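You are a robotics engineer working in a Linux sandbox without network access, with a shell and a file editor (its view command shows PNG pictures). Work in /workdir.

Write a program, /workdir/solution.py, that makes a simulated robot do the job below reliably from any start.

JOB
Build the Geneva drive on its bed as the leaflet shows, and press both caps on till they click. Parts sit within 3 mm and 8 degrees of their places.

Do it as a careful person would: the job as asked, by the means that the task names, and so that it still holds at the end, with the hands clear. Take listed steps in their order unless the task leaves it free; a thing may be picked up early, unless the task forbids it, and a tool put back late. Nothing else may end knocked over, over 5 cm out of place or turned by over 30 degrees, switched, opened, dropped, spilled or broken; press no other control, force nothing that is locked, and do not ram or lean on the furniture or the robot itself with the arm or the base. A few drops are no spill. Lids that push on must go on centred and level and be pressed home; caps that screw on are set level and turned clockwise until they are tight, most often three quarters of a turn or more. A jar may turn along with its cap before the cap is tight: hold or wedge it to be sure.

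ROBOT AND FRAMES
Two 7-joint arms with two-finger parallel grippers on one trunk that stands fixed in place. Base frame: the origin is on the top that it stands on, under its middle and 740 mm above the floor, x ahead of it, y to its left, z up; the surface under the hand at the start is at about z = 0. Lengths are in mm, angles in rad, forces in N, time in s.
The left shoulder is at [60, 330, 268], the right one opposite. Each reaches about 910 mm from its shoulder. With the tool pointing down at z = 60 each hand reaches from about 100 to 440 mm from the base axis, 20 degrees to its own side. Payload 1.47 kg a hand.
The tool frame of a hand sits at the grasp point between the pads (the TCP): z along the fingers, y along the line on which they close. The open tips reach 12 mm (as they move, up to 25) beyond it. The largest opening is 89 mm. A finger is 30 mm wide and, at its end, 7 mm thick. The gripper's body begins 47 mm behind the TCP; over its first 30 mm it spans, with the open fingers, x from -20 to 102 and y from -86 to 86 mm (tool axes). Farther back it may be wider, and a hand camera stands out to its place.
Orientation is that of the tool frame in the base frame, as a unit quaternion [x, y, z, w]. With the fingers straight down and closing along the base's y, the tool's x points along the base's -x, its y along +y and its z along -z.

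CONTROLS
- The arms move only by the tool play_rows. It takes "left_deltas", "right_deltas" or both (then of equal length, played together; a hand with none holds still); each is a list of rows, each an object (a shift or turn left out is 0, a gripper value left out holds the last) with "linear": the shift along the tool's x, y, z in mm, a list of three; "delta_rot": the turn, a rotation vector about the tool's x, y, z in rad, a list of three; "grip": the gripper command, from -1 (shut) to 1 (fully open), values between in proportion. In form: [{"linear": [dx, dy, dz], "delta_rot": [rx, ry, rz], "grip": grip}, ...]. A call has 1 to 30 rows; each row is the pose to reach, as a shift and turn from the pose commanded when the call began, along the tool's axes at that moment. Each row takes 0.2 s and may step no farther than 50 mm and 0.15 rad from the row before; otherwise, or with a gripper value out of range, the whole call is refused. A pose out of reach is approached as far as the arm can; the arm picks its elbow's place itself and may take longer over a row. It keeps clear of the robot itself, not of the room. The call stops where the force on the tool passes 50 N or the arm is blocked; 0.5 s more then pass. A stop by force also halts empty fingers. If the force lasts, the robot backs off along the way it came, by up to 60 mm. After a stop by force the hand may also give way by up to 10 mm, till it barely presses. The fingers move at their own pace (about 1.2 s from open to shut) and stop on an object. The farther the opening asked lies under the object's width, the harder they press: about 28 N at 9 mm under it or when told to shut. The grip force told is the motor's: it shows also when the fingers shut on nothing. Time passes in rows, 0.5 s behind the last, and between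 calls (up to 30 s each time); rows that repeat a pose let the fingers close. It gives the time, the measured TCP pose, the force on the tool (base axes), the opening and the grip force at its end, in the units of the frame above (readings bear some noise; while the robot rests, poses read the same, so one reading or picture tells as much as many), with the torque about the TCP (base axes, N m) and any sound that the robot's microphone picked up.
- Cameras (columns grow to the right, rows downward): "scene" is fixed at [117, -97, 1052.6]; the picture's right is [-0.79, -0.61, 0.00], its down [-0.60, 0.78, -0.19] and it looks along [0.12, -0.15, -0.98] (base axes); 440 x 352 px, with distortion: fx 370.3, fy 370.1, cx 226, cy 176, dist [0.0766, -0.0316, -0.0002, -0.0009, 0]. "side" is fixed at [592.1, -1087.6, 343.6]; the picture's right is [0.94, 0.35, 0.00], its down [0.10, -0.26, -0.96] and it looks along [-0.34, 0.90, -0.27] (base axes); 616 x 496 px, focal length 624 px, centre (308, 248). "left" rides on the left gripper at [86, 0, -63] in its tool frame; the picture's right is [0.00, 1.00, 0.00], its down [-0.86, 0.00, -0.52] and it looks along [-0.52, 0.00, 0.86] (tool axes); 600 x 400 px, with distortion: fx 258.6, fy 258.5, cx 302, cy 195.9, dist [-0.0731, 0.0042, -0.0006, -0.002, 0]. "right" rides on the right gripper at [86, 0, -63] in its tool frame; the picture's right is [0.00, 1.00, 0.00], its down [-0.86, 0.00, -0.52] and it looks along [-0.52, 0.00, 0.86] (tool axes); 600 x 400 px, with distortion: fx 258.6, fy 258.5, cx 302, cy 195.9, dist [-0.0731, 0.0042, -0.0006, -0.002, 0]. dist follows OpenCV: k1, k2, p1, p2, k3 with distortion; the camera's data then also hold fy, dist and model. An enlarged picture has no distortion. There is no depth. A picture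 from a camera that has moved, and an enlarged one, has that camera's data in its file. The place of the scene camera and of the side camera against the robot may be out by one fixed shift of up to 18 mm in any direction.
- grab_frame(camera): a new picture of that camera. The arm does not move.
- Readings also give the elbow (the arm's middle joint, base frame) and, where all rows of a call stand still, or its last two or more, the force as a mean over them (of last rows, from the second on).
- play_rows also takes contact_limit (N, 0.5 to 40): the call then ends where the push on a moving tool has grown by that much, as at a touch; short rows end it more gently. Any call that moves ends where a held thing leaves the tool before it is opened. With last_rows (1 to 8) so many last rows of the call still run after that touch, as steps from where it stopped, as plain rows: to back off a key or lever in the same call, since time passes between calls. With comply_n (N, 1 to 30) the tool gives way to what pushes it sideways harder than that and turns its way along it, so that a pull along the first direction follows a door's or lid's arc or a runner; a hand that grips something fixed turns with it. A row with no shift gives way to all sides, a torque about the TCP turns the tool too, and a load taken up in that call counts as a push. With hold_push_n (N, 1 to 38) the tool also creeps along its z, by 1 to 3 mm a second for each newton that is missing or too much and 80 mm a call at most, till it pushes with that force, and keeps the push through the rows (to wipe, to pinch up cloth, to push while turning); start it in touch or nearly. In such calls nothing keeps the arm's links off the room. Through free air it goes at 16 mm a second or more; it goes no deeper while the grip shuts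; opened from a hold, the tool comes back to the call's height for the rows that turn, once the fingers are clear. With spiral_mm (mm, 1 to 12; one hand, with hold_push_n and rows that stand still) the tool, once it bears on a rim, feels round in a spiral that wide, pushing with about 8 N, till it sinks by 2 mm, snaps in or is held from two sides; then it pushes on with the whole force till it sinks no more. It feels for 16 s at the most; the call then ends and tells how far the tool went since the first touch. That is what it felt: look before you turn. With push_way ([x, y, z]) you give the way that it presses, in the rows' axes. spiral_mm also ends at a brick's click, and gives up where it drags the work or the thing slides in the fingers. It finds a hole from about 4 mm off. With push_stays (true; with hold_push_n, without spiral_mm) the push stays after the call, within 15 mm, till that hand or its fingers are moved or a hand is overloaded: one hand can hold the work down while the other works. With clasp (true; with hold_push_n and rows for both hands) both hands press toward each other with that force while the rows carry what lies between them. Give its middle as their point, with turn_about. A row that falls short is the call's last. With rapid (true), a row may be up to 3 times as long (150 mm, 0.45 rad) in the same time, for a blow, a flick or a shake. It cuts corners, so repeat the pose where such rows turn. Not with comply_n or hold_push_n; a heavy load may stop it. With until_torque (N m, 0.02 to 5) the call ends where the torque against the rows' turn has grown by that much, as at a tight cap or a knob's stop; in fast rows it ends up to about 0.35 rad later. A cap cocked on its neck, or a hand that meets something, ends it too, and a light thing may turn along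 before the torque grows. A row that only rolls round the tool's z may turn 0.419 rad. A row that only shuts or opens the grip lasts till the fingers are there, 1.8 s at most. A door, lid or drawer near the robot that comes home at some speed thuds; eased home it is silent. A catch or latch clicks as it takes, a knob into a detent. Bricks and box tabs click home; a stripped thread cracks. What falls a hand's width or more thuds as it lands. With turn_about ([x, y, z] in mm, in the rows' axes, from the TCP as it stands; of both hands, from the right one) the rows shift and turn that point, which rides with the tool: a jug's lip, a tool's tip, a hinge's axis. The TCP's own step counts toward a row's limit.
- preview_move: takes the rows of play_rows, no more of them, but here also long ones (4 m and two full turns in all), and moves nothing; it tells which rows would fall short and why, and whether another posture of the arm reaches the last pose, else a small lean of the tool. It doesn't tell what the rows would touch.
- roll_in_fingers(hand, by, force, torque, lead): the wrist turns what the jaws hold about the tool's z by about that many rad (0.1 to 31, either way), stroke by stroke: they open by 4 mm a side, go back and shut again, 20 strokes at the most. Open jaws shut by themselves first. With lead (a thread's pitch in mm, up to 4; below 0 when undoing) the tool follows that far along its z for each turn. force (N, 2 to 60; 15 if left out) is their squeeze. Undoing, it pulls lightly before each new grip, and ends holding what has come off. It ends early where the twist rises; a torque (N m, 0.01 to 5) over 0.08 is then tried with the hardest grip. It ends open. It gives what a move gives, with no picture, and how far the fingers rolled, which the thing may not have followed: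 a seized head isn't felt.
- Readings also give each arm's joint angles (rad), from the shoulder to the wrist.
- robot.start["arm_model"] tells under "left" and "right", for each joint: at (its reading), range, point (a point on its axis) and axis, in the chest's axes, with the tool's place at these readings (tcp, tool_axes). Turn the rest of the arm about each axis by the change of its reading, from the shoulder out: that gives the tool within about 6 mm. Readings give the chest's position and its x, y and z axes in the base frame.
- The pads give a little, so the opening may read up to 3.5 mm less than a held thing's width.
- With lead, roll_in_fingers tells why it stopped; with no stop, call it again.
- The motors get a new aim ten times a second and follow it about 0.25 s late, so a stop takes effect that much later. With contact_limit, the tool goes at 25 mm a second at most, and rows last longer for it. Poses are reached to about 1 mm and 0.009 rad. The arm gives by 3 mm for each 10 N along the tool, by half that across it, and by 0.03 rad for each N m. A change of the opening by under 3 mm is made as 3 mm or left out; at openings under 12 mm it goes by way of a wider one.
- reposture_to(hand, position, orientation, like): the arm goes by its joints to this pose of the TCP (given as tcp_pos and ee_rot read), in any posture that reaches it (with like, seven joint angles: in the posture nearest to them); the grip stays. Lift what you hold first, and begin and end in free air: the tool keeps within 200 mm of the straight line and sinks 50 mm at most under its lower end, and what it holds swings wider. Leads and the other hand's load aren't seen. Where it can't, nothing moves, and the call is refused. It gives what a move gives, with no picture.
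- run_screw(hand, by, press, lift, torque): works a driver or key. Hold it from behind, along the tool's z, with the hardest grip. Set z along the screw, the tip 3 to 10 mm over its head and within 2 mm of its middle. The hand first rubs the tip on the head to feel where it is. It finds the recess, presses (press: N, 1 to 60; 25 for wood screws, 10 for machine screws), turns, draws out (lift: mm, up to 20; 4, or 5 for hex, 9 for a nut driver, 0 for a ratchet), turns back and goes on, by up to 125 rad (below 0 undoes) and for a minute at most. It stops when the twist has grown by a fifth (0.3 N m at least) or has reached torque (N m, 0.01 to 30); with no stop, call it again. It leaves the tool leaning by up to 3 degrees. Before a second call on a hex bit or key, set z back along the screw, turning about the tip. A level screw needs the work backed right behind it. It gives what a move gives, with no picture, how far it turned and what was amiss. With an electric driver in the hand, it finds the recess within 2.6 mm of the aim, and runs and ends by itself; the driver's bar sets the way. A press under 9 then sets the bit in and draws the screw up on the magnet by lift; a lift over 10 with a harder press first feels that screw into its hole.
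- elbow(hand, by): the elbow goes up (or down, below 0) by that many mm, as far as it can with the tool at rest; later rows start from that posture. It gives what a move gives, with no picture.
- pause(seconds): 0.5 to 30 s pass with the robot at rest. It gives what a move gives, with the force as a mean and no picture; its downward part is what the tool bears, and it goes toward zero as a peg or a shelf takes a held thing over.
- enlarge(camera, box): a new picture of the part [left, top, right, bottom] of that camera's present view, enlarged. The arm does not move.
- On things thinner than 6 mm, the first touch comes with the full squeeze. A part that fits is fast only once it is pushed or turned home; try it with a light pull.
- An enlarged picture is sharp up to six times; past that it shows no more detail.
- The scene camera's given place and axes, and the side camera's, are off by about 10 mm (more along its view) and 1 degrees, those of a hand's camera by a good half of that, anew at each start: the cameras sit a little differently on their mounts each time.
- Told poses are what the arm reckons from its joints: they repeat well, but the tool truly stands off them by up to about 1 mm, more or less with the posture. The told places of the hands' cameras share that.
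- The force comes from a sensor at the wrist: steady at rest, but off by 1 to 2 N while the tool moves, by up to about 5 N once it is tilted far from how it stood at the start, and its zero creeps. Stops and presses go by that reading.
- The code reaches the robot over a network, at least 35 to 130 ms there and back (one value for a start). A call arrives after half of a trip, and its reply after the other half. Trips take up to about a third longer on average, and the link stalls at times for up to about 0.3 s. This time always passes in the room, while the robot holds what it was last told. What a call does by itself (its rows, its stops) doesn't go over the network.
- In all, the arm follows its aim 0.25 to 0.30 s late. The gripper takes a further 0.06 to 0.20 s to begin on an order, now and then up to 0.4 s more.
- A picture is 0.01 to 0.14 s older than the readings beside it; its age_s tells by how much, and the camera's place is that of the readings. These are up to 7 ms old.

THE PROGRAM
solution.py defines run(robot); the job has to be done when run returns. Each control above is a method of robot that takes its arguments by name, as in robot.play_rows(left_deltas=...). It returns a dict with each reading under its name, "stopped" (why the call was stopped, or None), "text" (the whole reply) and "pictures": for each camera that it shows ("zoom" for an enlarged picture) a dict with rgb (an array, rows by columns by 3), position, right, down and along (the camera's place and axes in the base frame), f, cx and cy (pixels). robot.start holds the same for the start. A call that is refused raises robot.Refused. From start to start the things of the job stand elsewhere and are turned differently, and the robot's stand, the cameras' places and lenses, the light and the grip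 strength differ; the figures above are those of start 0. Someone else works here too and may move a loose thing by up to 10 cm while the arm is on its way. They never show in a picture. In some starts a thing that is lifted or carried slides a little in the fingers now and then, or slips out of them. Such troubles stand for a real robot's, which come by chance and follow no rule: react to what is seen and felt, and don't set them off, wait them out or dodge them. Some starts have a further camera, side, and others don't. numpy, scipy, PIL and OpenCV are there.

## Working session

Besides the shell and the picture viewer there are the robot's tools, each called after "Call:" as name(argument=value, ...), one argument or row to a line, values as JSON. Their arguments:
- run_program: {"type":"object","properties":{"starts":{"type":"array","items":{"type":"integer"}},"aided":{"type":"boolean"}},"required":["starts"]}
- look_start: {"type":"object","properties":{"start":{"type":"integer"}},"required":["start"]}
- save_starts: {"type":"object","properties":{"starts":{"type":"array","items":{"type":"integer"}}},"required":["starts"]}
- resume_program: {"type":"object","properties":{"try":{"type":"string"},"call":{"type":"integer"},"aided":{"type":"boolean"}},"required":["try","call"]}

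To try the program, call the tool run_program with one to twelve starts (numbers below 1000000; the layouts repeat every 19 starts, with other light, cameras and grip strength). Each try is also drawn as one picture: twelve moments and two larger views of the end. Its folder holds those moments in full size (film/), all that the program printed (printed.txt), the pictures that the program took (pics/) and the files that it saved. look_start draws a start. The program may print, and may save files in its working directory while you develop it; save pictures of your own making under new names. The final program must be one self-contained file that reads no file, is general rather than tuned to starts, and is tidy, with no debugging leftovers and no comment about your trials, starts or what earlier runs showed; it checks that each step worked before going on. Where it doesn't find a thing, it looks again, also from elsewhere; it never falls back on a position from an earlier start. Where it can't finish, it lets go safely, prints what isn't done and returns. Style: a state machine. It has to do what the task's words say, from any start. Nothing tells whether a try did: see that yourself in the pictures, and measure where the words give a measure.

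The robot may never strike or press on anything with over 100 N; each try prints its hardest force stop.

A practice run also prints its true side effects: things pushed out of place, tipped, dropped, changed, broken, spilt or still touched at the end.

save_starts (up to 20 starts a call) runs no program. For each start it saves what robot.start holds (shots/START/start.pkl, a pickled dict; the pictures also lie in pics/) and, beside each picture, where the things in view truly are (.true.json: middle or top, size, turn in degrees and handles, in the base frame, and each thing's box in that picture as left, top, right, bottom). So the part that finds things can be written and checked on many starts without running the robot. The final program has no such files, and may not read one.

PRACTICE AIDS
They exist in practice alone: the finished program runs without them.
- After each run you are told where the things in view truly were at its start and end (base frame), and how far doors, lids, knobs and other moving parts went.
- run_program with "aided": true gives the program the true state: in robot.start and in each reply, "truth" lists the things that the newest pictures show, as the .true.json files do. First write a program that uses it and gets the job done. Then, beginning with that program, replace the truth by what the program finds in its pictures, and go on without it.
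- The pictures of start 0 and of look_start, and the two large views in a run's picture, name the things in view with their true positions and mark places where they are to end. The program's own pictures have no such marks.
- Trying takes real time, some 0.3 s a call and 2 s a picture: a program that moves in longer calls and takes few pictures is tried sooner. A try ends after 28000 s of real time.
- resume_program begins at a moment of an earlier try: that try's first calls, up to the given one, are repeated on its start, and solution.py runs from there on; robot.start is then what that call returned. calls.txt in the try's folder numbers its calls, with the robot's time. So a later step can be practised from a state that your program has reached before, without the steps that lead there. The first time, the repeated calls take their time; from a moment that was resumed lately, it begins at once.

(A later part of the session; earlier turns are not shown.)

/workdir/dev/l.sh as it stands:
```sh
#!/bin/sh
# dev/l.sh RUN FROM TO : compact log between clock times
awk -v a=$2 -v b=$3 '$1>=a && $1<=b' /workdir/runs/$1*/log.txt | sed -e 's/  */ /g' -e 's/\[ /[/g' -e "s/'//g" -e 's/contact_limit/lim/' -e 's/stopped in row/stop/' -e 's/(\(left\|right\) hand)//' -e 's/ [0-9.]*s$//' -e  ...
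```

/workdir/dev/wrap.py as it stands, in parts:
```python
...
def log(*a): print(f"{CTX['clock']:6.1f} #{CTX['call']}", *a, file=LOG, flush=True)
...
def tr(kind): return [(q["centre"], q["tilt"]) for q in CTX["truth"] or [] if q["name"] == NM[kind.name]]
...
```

Call:
run_program(
  starts=[19,21,23,25,29,33,35,37],
  aided=true,
)

```text
start 19: the program ran to its end; ended at 1253 s after 853 calls; force stops 0; side effects: none; picture: runs/023_start19/film.png
truly, at the start (base frame, mm): drive bed middle [322.0, -333.0, 38.0], turned -125.0 degrees; short collar middle [166.0, 140.0, 4.0], turned 165.0 degrees; tall collar middle [447.0, -77.0, 9.0], turned -101.0 degrees; crank wheel middle [173.0, -5.0, 22.0], turned -137.0 degrees; pin roller middle [291.0, -170.0, 5.0], turned 36.0 degrees; star wheel middle [564.0, -427.0, 17.0], turned -37.0 degrees; crank handle middle [103.0, -174.0, 20.0], turned -180.0 degrees; index dial middle [454.0, -214.0, 5.0], turned 61.0 degrees; dial pointer middle [339.0, 2.0, 33.0], turned -29.0 degrees; post cap middle [541.0, -214.0, 8.0], turned -89.0 degrees; post cap middle [454.0, -599.0, 8.0], turned -78.0 degrees; leaflet middle [588.0, 12.0, 133.0], turned -46.0 degrees; pointer block middle [337.0, 3.0, 11.0], turned -29.0 degrees
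truly, at the end (base frame, mm): drive bed middle [322.0, -333.0, 38.0], turned -125.0 degrees; short collar middle [352.0, -291.0, 19.0], turned -98.0 degrees; tall collar middle [218.0, 183.0, 9.0], turned 48.0 degrees; crank wheel middle [173.0, -5.0, 22.0], turned -137.0 degrees; pin roller middle [291.0, -170.0, 5.0], turned 36.0 degrees; star wheel middle [564.0, -427.0, 17.0], turned -37.0 degrees; crank handle middle [103.0, -174.0, 20.0], turned -180.0 degrees; index dial middle [454.0, -214.0, 5.0], turned 61.0 degrees; dial pointer middle [339.0, 2.0, 33.0], turned -29.0 degrees; post cap middle [541.0, -214.0, 8.0], turned -89.0 degrees; post cap middle [454.0, -599.0, 8.0], turned -78.0 degrees
CARRY (short collar): dropped for a test
CARRY (tall collar): dropped for a test
Not fitted: tall collar, crank wheel, roller, star wheel, handle, dial, pointer, cap, cap

start 21: the program ran to its end; ended at 1204 s after 755 calls; force stops 0; side effects: none; picture: runs/023_start21/film.png
truly, at the start (base frame, mm): drive bed middle [330.0, -248.0, 38.0], turned 129.0 degrees; short collar middle [158.0, -332.0, 4.0], turned -101.0 degrees; tall collar middle [540.0, -550.0, 9.0], turned 115.0 degrees; crank wheel middle [124.0, 183.0, 22.0], turned 121.0 degrees; pin roller middle [223.0, -104.0, 5.0], turned 69.0 degrees; star wheel middle [594.0, -340.0, 17.0], turned -160.0 degrees; crank handle middle [166.0, -90.0, 20.0], turned 28.0 degrees; index dial middle [581.0, -175.0, 5.0], turned -44.0 degrees; dial pointer middle [434.0, -41.0, 34.0], turned -22.0 degrees; post cap middle [521.0, -437.0, 8.0], turned -168.0 degrees; post cap middle [385.0, -438.0, 8.0], turned 22.0 degrees; leaflet middle [567.0, 63.0, 133.0], turned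 -47.0 degrees; pointer block middle [433.0, -40.0, 11.0], turned -22.0 degrees
truly, at the end (base frame, mm): drive bed middle [330.0, -248.0, 38.0], turned 129.0 degrees; short collar middle [363.0, -288.0, 19.0], turned -86.0 degrees; tall collar middle [255.0, 173.0, 9.0], turned 142.0 degrees; crank wheel middle [124.0, 183.0, 22.0], turned 121.0 degrees; pin roller middle [223.0, -104.0, 5.0], turned 69.0 degrees; star wheel middle [594.0, -340.0, 17.0], turned -160.0 degrees; crank handle middle [166.0, -90.0, 20.0], turned 28.0 degrees; index dial middle [581.0, -175.0, 5.0], turned -44.0 degrees; dial pointer middle [434.0, -41.0, 34.0], turned -22.0 degrees; post cap middle [521.0, -437.0, 8.0], turned -168.0 degrees; post cap middle [385.0, -438.0, 8.0], turned 22.0 degrees
CARRY (short collar): dropped for a test
CHOOSE (short collar): there is no way to take it
CARRY (tall collar): dropped for a test
GRASP (tall collar): the arm can't get down there
Not fitted: tall collar, crank wheel, roller, star wheel, handle, dial, pointer, cap, cap

start 23: the program ran to its end; ended at 1019 s after 623 calls; force stops 0; side effects: none; picture: runs/023_start23/film.png
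truly, at the start (base frame, mm): drive bed middle [389.0, 35.0, 38.0], turned 3.0 degrees; short collar middle [712.0, -32.0, 4.0], turned 43.0 degrees; tall collar middle [591.0, -142.0, 9.0], turned 58.0 degrees; crank wheel middle [71.0, 138.0, 22.0], turned 38.0 degrees; pin roller middle [226.0, 135.0, 5.0], turned -139.0 degrees; star wheel middle [811.0, 16.0, 17.0], turned 88.0 degrees; crank handle middle [371.0, -133.0, 20.0], turned -131.0 degrees; index dial middle [557.0, 87.0, 5.0], turned 159.0 degrees; dial pointer middle [371.0, 167.0, 34.0], turned 17.0 degrees; post cap middle [675.0, -99.0, 8.0], turned -154.0 degrees; post cap middle [691.0, 54.0, 8.0], turned 132.0 degrees; pointer block middle [370.0, 166.0, 11.0], turned 17.0 degrees; leaflet middle [572.0, 329.0, 133.0], turned 0.0 degrees
truly, at the end (base frame, mm): drive bed middle [389.0, 35.0, 38.0], turned 3.0 degrees; short collar middle [182.0, 23.0, 4.0], turned -128.0 degrees; tall collar middle [591.0, -142.0, 9.0], turned 58.0 degrees; crank wheel middle [71.0, 138.0, 22.0], turned 38.0 degrees; star wheel middle [811.0, 16.0, 17.0], turned 88.0 degrees; crank handle middle [371.0, -133.0, 20.0], turned -131.0 degrees; index dial middle [557.0, 87.0, 5.0], turned 159.0 degrees; dial pointer middle [371.0, 167.0, 34.0], turned 17.0 degrees; post cap middle [675.0, -99.0, 8.0], turned -154.0 degrees; post cap middle [691.0, 54.0, 8.0], turned 132.0 degrees
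GRASP (short collar): stopped in row 7 (left hand): the held thing left the tool; the commanded pose is now the measured one
GRASP (short collar): stopped in row 7 (right hand): the held thing left the tool; the commanded pose is now the measured one
CARRY (short collar): dropped for a test
GRASP (short collar): stopped in row 7 (right hand): the force on the tool changed by as much as was asked; the commanded pose now lies on the row's line, as far along as the tool got
GRASP (short collar): stopped in row 7 (right hand): the force on the tool changed by as much as was asked; the commanded pose now lies on the row's line, as far along as the tool got
CHOOSE (short collar): it found no way there; nothing moved
solution.py:1943: RuntimeWarning: invalid value encountered in arccos
  log("  PLAN", None if r is None else f"stage pick tilt {np.degrees(np.arccos(-(self.part.pose @ r.grasp)[2, 2])):.0f} end tilt {np.degrees(np.arccos(-(r.goal @ r.grasp)[2, 2])):.0f} part {np.degrees(np.arccos(r.goal[2, 2].clip(-1, 1))):.0f}", f"{time.process_time() - t:.1f}s")
GRASP (short collar): stopped in row 7 (right hand): the held thing left the tool; the commanded pose is now the measured one
GRASP (short collar): stopped in row 7 (right hand): the held thing left the tool; the commanded pose is now the measured one
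FINISH (short collar): it found no way there; nothing moved
Not fitted: short collar, tall collar, crank wheel, roller, star wheel, handle, dial, pointer, cap, cap

start 25: the program ran to its end; ended at 918 s after 600 calls; force stops 0; side effects: none; picture: runs/023_start25/film.png
truly, at the start (base frame, mm): drive bed middle [244.0, -219.0, 38.0], turned -134.0 degrees; short collar middle [407.0, -116.0, 4.0], turned 63.0 degrees; tall collar middle [369.0, -81.0, 9.0], turned 114.0 degrees; crank wheel middle [176.0, 81.0, 22.0], turned -144.0 degrees; pin roller middle [253.0, -62.0, 5.0], turned 45.0 degrees; star wheel middle [508.0, -319.0, 17.0], turned 52.0 degrees; crank handle middle [102.0, -110.0, 20.0], turned 147.0 degrees; index dial middle [332.0, -428.0, 5.0], turned 52.0 degrees; dial pointer middle [318.0, -16.0, 34.0], turned -40.0 degrees; post cap middle [455.0, -527.0, 8.0], turned 133.0 degrees; post cap middle [458.0, -93.0, 8.0], turned 44.0 degrees; leaflet middle [592.0, 1.0, 133.0], turned -47.0 degrees; pointer block middle [317.0, -15.0, 11.0], turned -40.0 degrees
truly, at the end (base frame, mm): drive bed middle [243.0, -219.0, 38.0], turned -134.0 degrees; short collar middle [467.0, -474.0, 4.0], turned 75.0 degrees; tall collar middle [369.0, -81.0, 9.0], turned 114.0 degrees; crank wheel middle [176.0, 81.0, 22.0], turned -144.0 degrees; pin roller middle [253.0, -62.0, 5.0], turned 45.0 degrees; star wheel middle [508.0, -319.0, 17.0], turned 52.0 degrees; crank handle middle [102.0, -110.0, 20.0], turned 147.0 degrees; index dial middle [332.0, -428.0, 5.0], turned 52.0 degrees; dial pointer middle [319.0, -18.0, 32.0], turned -40.0 degrees; post cap middle [455.0, -527.0, 8.0], turned 133.0 degrees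; post cap middle [458.0, -93.0, 8.0], turned 44.0 degrees
CARRY (short collar): dropped for a test
solution.py:1943: RuntimeWarning: invalid value encountered in arccos
  log("  PLAN", None if r is None else f"stage pick tilt {np.degrees(np.arccos(-(self.part.pose @ r.grasp)[2, 2])):.0f} end tilt {np.degrees(np.arccos(-(r.goal @ r.grasp)[2, 2])):.0f} part {np.degrees(np.arccos(r.goal[2, 2].clip(-1, 1))):.0f}", f"{time.process_time() - t:.1f}s")
GRASP (short collar): it is not where it was
SET_DOWN (short collar): the arm can't get down there
SET_DOWN (short collar): the arm can't get down there
SET_DOWN (short collar): stopped in row 6 (right hand): the arm was blocked (forearm on something outside); the commanded pose is now the measured one
Not fitted: short collar, tall collar, crank wheel, roller, star wheel, handle, dial, pointer, cap, cap

start 29: the program ran to its end; ended at 682 s after 433 calls; force stops 0; side effects: none; picture: runs/023_start29/film.png
truly, at the start (base frame, mm): drive bed middle [435.0, 172.0, 38.0], turned 70.0 degrees; short collar middle [600.0, 7.0, 4.0], turned -119.0 degrees; tall collar middle [275.0, 165.0, 9.0], turned -76.0 degrees; crank wheel middle [670.0, 187.0, 22.0], turned 83.0 degrees; pin roller middle [740.0, 43.0, 5.0], turned -39.0 degrees; star wheel middle [226.0, 17.0, 17.0], turned 175.0 degrees; crank handle middle [518.0, -35.0, 20.0], turned -93.0 degrees; index dial middle [408.0, -60.0, 5.0], turned 109.0 degrees; dial pointer middle [638.0, -63.0, 34.0], turned -167.0 degrees; post cap middle [223.0, 113.0, 8.0], turned -10.0 degrees; post cap middle [435.0, 2.0, 8.0], turned -62.0 degrees; leaflet middle [564.0, -280.0, 133.0], turned -179.0 degrees; pointer block middle [640.0,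 -62.0, 11.0], turned -167.0 degrees
truly, at the end (base frame, mm): drive bed middle [435.0, 172.0, 38.0], turned 70.0 degrees; short collar middle [417.0, 123.0, 19.0], turned 83.0 degrees; tall collar middle [341.0, -159.0, 9.0], turned -173.0 degrees; crank wheel middle [670.0, 187.0, 22.0], turned 83.0 degrees; pin roller middle [740.0, 43.0, 5.0], turned -39.0 degrees; star wheel middle [226.0, 17.0, 17.0], turned 175.0 degrees; crank handle middle [518.0, -35.0, 20.0], turned -93.0 degrees; index dial middle [408.0, -60.0, 5.0], turned 109.0 degrees; dial pointer middle [638.0, -63.0, 34.0], turned -167.0 degrees; post cap middle [223.0, 113.0, 8.0], turned -10.0 degrees; post cap middle [435.0, 2.0, 8.0], turned -62.0 degrees
CARRY (short collar): dropped for a test
GRASP (short collar): it is not where it was
CARRY (tall collar): dropped for a test
SET_DOWN (tall collar): stopped in row 5 (right hand): the arm was blocked; the commanded pose is now the measured one
SET_DOWN (tall collar): stopped in row 4 (right hand): the arm was blocked (forearm on something outside); the commanded pose is now the measured one
SET_DOWN (tall collar): stopped in row 4 (right hand): the arm was blocked (forearm on something outside); the commanded pose is now the measured one
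SET_DOWN (tall collar): stopped in row 4 (right hand): the arm was blocked (forearm on something outside); the commanded pose is now the measured one
SET_DOWN (tall collar): stopped in row 4 (right hand): the arm was blocked (forearm on something outside); the commanded pose is now the measured one
SET_DOWN (tall collar): stopped in row 4 (right hand): the arm was blocked (forearm on something outside); the commanded pose is now the measured one
SET_DOWN (tall collar): stopped in row 4 (right hand): the arm was blocked (forearm on something outside); the commanded pose is now the measured one
SET_DOWN (tall collar): stopped in row 4 (right hand): the arm was blocked (forearm on something outside); the commanded pose is now the measured one
SET_DOWN (tall collar): stopped in row 4 (right hand): the arm was blocked (forearm on something outside); the commanded pose is now the measured one
SET_DOWN (tall collar): stopped in row 4 (right hand): the arm was blocked (forearm on something outside); the commanded pose is now the measured one
SET_DOWN (tall collar): stopped in row 4 (right hand): the arm was blocked (forearm on something outside); the commanded pose is now the measured one
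SET_DOWN (tall collar): stopped in row 4 (right hand): the arm was blocked (forearm on something outside); the commanded pose is now the measured one
SET_DOWN (tall collar): stopped in row 4 (right hand): the arm was blocked (forearm on something outside); the commanded pose is now the measured one
SET_DOWN (tall collar): stopped in row 4 (right hand): the arm was blocked (forearm on something outside); the commanded pose is now the measured one
Not fitted: tall collar, crank wheel, roller, star wheel, handle, dial, pointer, cap, cap

start 33: the program ran to its end; ended at 2198 s after 1664 calls; force stops 0; side effects: none; picture: runs/023_start33/film.png
truly, at the start (base frame, mm): drive bed middle [330.0, -370.0, 38.0], turned 120.0 degrees; short collar middle [266.0, 134.0, 4.0], turned -169.0 degrees; tall collar middle [561.0, -151.0, 9.0], turned 132.0 degrees; crank wheel middle [-40.0, -214.0, 22.0], turned -51.0 degrees; pin roller middle [326.0, -20.0, 5.0], turned 95.0 degrees; star wheel middle [505.0, -270.0, 17.0], turned -52.0 degrees; crank handle middle [111.0, -17.0, 20.0], turned 168.0 degrees; index dial middle [409.0, -45.0, 5.0], turned 119.0 degrees; dial pointer middle [212.0, 60.0, 33.0], turned -65.0 degrees; post cap middle [261.0, -166.0, 8.0], turned -128.0 degrees; post cap middle [478.0, -449.0, 8.0], turned 127.0 degrees; leaflet middle [518.0, 98.0, 133.0], turned -48.0 degrees; pointer block middle [212.0, 61.0, 11.0], turned -65.0 degrees
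truly, at the end (base frame, mm): drive bed middle [330.0, -370.0, 38.0], turned 120.0 degrees; short collar middle [266.0, 134.0, 4.0], turned -169.0 degrees; tall collar middle [561.0, -151.0, 9.0], turned 132.0 degrees; crank wheel middle [-40.0, -214.0, 22.0], turned -51.0 degrees; pin roller middle [326.0, -20.0, 5.0], turned 95.0 degrees; star wheel middle [505.0, -270.0, 17.0], turned -52.0 degrees; crank handle middle [111.0, -17.0, 20.0], turned 168.0 degrees; index dial middle [409.0, -45.0, 5.0], turned 119.0 degrees; dial pointer middle [212.0, 60.0, 33.0], turned -65.0 degrees; post cap middle [261.0, -166.0, 8.0], turned -128.0 degrees; post cap middle [478.0, -449.0, 8.0], turned 127.0 degrees
APPROACH (short collar): it is not where it was
EXAMINE (short collar): it is not where it was
EXAMINE (short collar): it is not where it was
EXAMINE (short collar): it is not where it was
EXAMINE (short collar): it is not where it was
EXAMINE (short collar): it is not where it was
EXAMINE (short collar): it is not where it was
EXAMINE (short collar): it is not where it was
EXAMINE (short collar): it is not where it was
EXAMINE (short collar): it is not where it was
EXAMINE (short collar): it is not where it was
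EXAMINE (short collar): it is not where it was
EXAMINE (short collar): it is not where it was
EXAMINE (short collar): it is not where it was
EXAMINE (short collar): it is not where it was
EXAMINE (short collar): it is not where it was
solution.py:1943: RuntimeWarning: invalid value encountered in arccos
  log("  PLAN", None if r is None else f"stage pick tilt {np.degrees(np.arccos(-(self.part.pose @ r.grasp)[2, 2])):.0f} end tilt {np.degrees(np.arccos(-(r.goal @ r.grasp)[2, 2])):.0f} part {np.degrees(np.arccos(r.goal[2, 2].clip(-1, 1))):.0f}", f"{time.process_time() - t:.1f}s")
Not fitted: short collar, tall collar, crank wheel, roller, star wheel, handle, dial, pointer, cap, cap

start 35: the program ran to its end; ended at 1243 s after 798 calls; force stops 0; side effects: none; picture: runs/023_start35/film.png
truly, at the start (base frame, mm): drive bed middle [498.0, -33.0, 38.0], turned 9.0 degrees; short collar middle [460.0, -201.0, 4.0], turned -126.0 degrees; tall collar middle [486.0, 177.0, 9.0], turned 162.0 degrees; crank wheel middle [177.0, -31.0, 22.0], turned 80.0 degrees; pin roller middle [198.0, 72.0, 5.0], turned -31.0 degrees; star wheel middle [742.0, -30.0, 17.0], turned -99.0 degrees; crank handle middle [366.0, -238.0, 20.0], turned 164.0 degrees; index dial middle [555.0, 118.0, 5.0], turned -87.0 degrees; dial pointer middle [393.0, 152.0, 34.0], turned -7.0 degrees; post cap middle [726.0, -146.0, 8.0], turned 72.0 degrees; post cap middle [614.0, -156.0, 8.0], turned -103.0 degrees; pointer block middle [392.0, 152.0, 11.0], turned -7.0 degrees; leaflet middle [531.0, 342.0, 133.0], turned 3.0 degrees
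truly, at the end (base frame, mm): drive bed middle [498.0, -33.0, 38.0], turned 9.0 degrees; short collar middle [446.0, -42.0, 19.0], turned -34.0 degrees; tall collar middle [324.0, 112.0, 9.0], turned -36.0 degrees; crank wheel middle [177.0, -30.0, 22.0], turned 80.0 degrees; pin roller middle [198.0, 72.0, 5.0], turned -31.0 degrees; star wheel middle [742.0, -30.0, 17.0], turned -99.0 degrees; crank handle middle [366.0, -238.0, 20.0], turned 164.0 degrees; index dial middle [555.0, 118.0, 5.0], turned -87.0 degrees; dial pointer middle [393.0, 152.0, 34.0], turned -7.0 degrees; post cap middle [726.0, -146.0, 8.0], turned 72.0 degrees; post cap middle [614.0, -156.0, 8.0], turned -103.0 degrees
CARRY (short collar): dropped for a test
CARRY (tall collar): dropped for a test
SET_DOWN (tall collar): stopped in row 5 (left hand): the arm was blocked (forearm on something outside); the commanded pose is now the measured one
SET_DOWN (tall collar): stopped in row 5 (left hand): the arm was blocked (forearm on something outside); the commanded pose is now the measured one
SET_DOWN (tall collar): stopped in row 4 (left hand): the arm was blocked (forearm on something outside); the commanded pose is now the measured one
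SET_DOWN (tall collar): stopped in row 4 (left hand): the arm was blocked (forearm on something outside); the commanded pose is now the measured one
SET_DOWN (tall collar): stopped in row 4 (left hand): the arm was blocked (forearm on something outside); the commanded pose is now the measured one
SET_DOWN (tall collar): stopped in row 4 (left hand): the arm was blocked (forearm on something outside); the commanded pose is now the measured one
Not fitted: tall collar, crank wheel, roller, star wheel, handle, dial, pointer, cap, cap

start 37: the program ran to its end; ended at 1825 s after 1113 calls; force stops 0; side effects: gd tall on the floor; picture: runs/023_start37/film.png
truly, at the start (base frame, mm): drive bed middle [400.0, 5.0, 38.0], turned 0.0 degrees; short collar middle [423.0, 104.0, 4.0], turned 113.0 degrees; tall collar middle [388.0, -164.0, 9.0], turned 96.0 degrees; crank wheel middle [175.0, 34.0, 22.0], turned 60.0 degrees; pin roller middle [346.0, -94.0, 5.0], turned 175.0 degrees; star wheel middle [602.0, 112.0, 17.0], turned 100.0 degrees; crank handle middle [364.0, -244.0, 20.0], turned 88.0 degrees; index dial middle [423.0, 196.0, 5.0], turned 94.0 degrees; dial pointer middle [328.0, 181.0, 34.0], turned -21.0 degrees; post cap middle [696.0, -30.0, 8.0], turned -65.0 degrees; post cap middle [581.0, -81.0, 8.0], turned 78.0 degrees; pointer block middle [327.0, 181.0, 11.0], turned -21.0 degrees; leaflet middle [433.0, 346.0, 133.0], turned -2.0 degrees
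truly, at the end (base frame, mm): drive bed middle [400.0, 5.0, 38.0], turned 0.0 degrees; short collar middle [348.0, 5.0, 19.0], turned -90.0 degrees; tall collar middle [-1516.0, -1800.0, -727.0], turned 67.0 degrees; crank wheel middle [175.0, 34.0, 22.0], turned 60.0 degrees; pin roller middle [346.0, -94.0, 5.0], turned 175.0 degrees; star wheel middle [602.0, 112.0, 17.0], turned 100.0 degrees; crank handle middle [364.0, -244.0, 20.0], turned 88.0 degrees; index dial middle [423.0, 196.0, 5.0], turned 94.0 degrees; dial pointer middle [328.0, 181.0, 34.0], turned -21.0 degrees; post cap middle [696.0, -30.0, 8.0], turned -65.0 degrees; post cap middle [581.0, -81.0, 8.0], turned 78.0 degrees
t was
GRASP (short collar): stopped in row 7 (left hand): the held thing left the tool; the commanded pose is now the measured one
solution.py:1943: RuntimeWarning: invalid value encountered in arccos
  log("  PLAN", None if r is None else f"stage pick tilt {np.degrees(np.arccos(-(self.part.pose @ r.grasp)[2, 2])):.0f} end tilt {np.degrees(np.arccos(-(r.goal @ r.grasp)[2, 2])):.0f} part {np.degrees(np.arccos(r.goal[2, 2].clip(-1, 1))):.0f}", f"{time.process_time() - t:.1f}s")
GRASP (short collar): stopped in row 6 (left hand): the held thing left the tool; the commanded pose is now the measured one
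SET_DOWN (short collar): stopped in row 10 (left hand): the held thing left the tool; the commanded pose is now the measured one
CARRY (tall collar): dropped for a test
SET_DOWN (tall collar): stopped in row 13 (right hand): the held thing left the tool; the commanded pose is now the measured one
EXAMINE (tall collar): it is not where it was
EXAMINE (tall collar): it is not where it was
EXAMINE (tall collar): it is not where it was
EXAMINE (tall collar): it is not where it was
EXAMINE (tall collar): it is not where it was
GRASP (tall collar): stopped in row 7 (right hand): the force on the tool changed by as much as was asked; the commanded pose now lies on the row's line, as far along as the tool got
GRASP (tall collar): stopped in row 7 (right hand): the force on the tool changed by as much as was asked; the commanded pose now lies on the row's line, as far along as the tool got
GRASP (tall collar): stopped in row 7 (left hand): the force on the tool changed by as much as was asked; the commanded pose now lies on the row's line, as far along as the tool got
GRASP (tall collar): stopped in row 7 (left hand): the force on the tool changed by as much as was asked; the commanded pose now lies on the row's line, as far along as the tool got
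GRASP (tall collar): stopped in row 7 (left hand): the force on the tool changed by as much as was asked; the commanded pose now lies on the row's line, as far along as the tool got
GRASP (tall collar): stopped in row 7 (left hand): the force on the tool changed by as much as was asked; the commanded pose now lies on the row's line, as far along as the tool got
GRASP (tall collar): stopped in row 7 (left hand): the force on the tool changed by as much as was asked; the commanded pose now lies on the row's line, as far along as the tool got
Not fitted: tall collar, crank wheel, roller, star wheel, handle, dial, pointer, cap, cap
```

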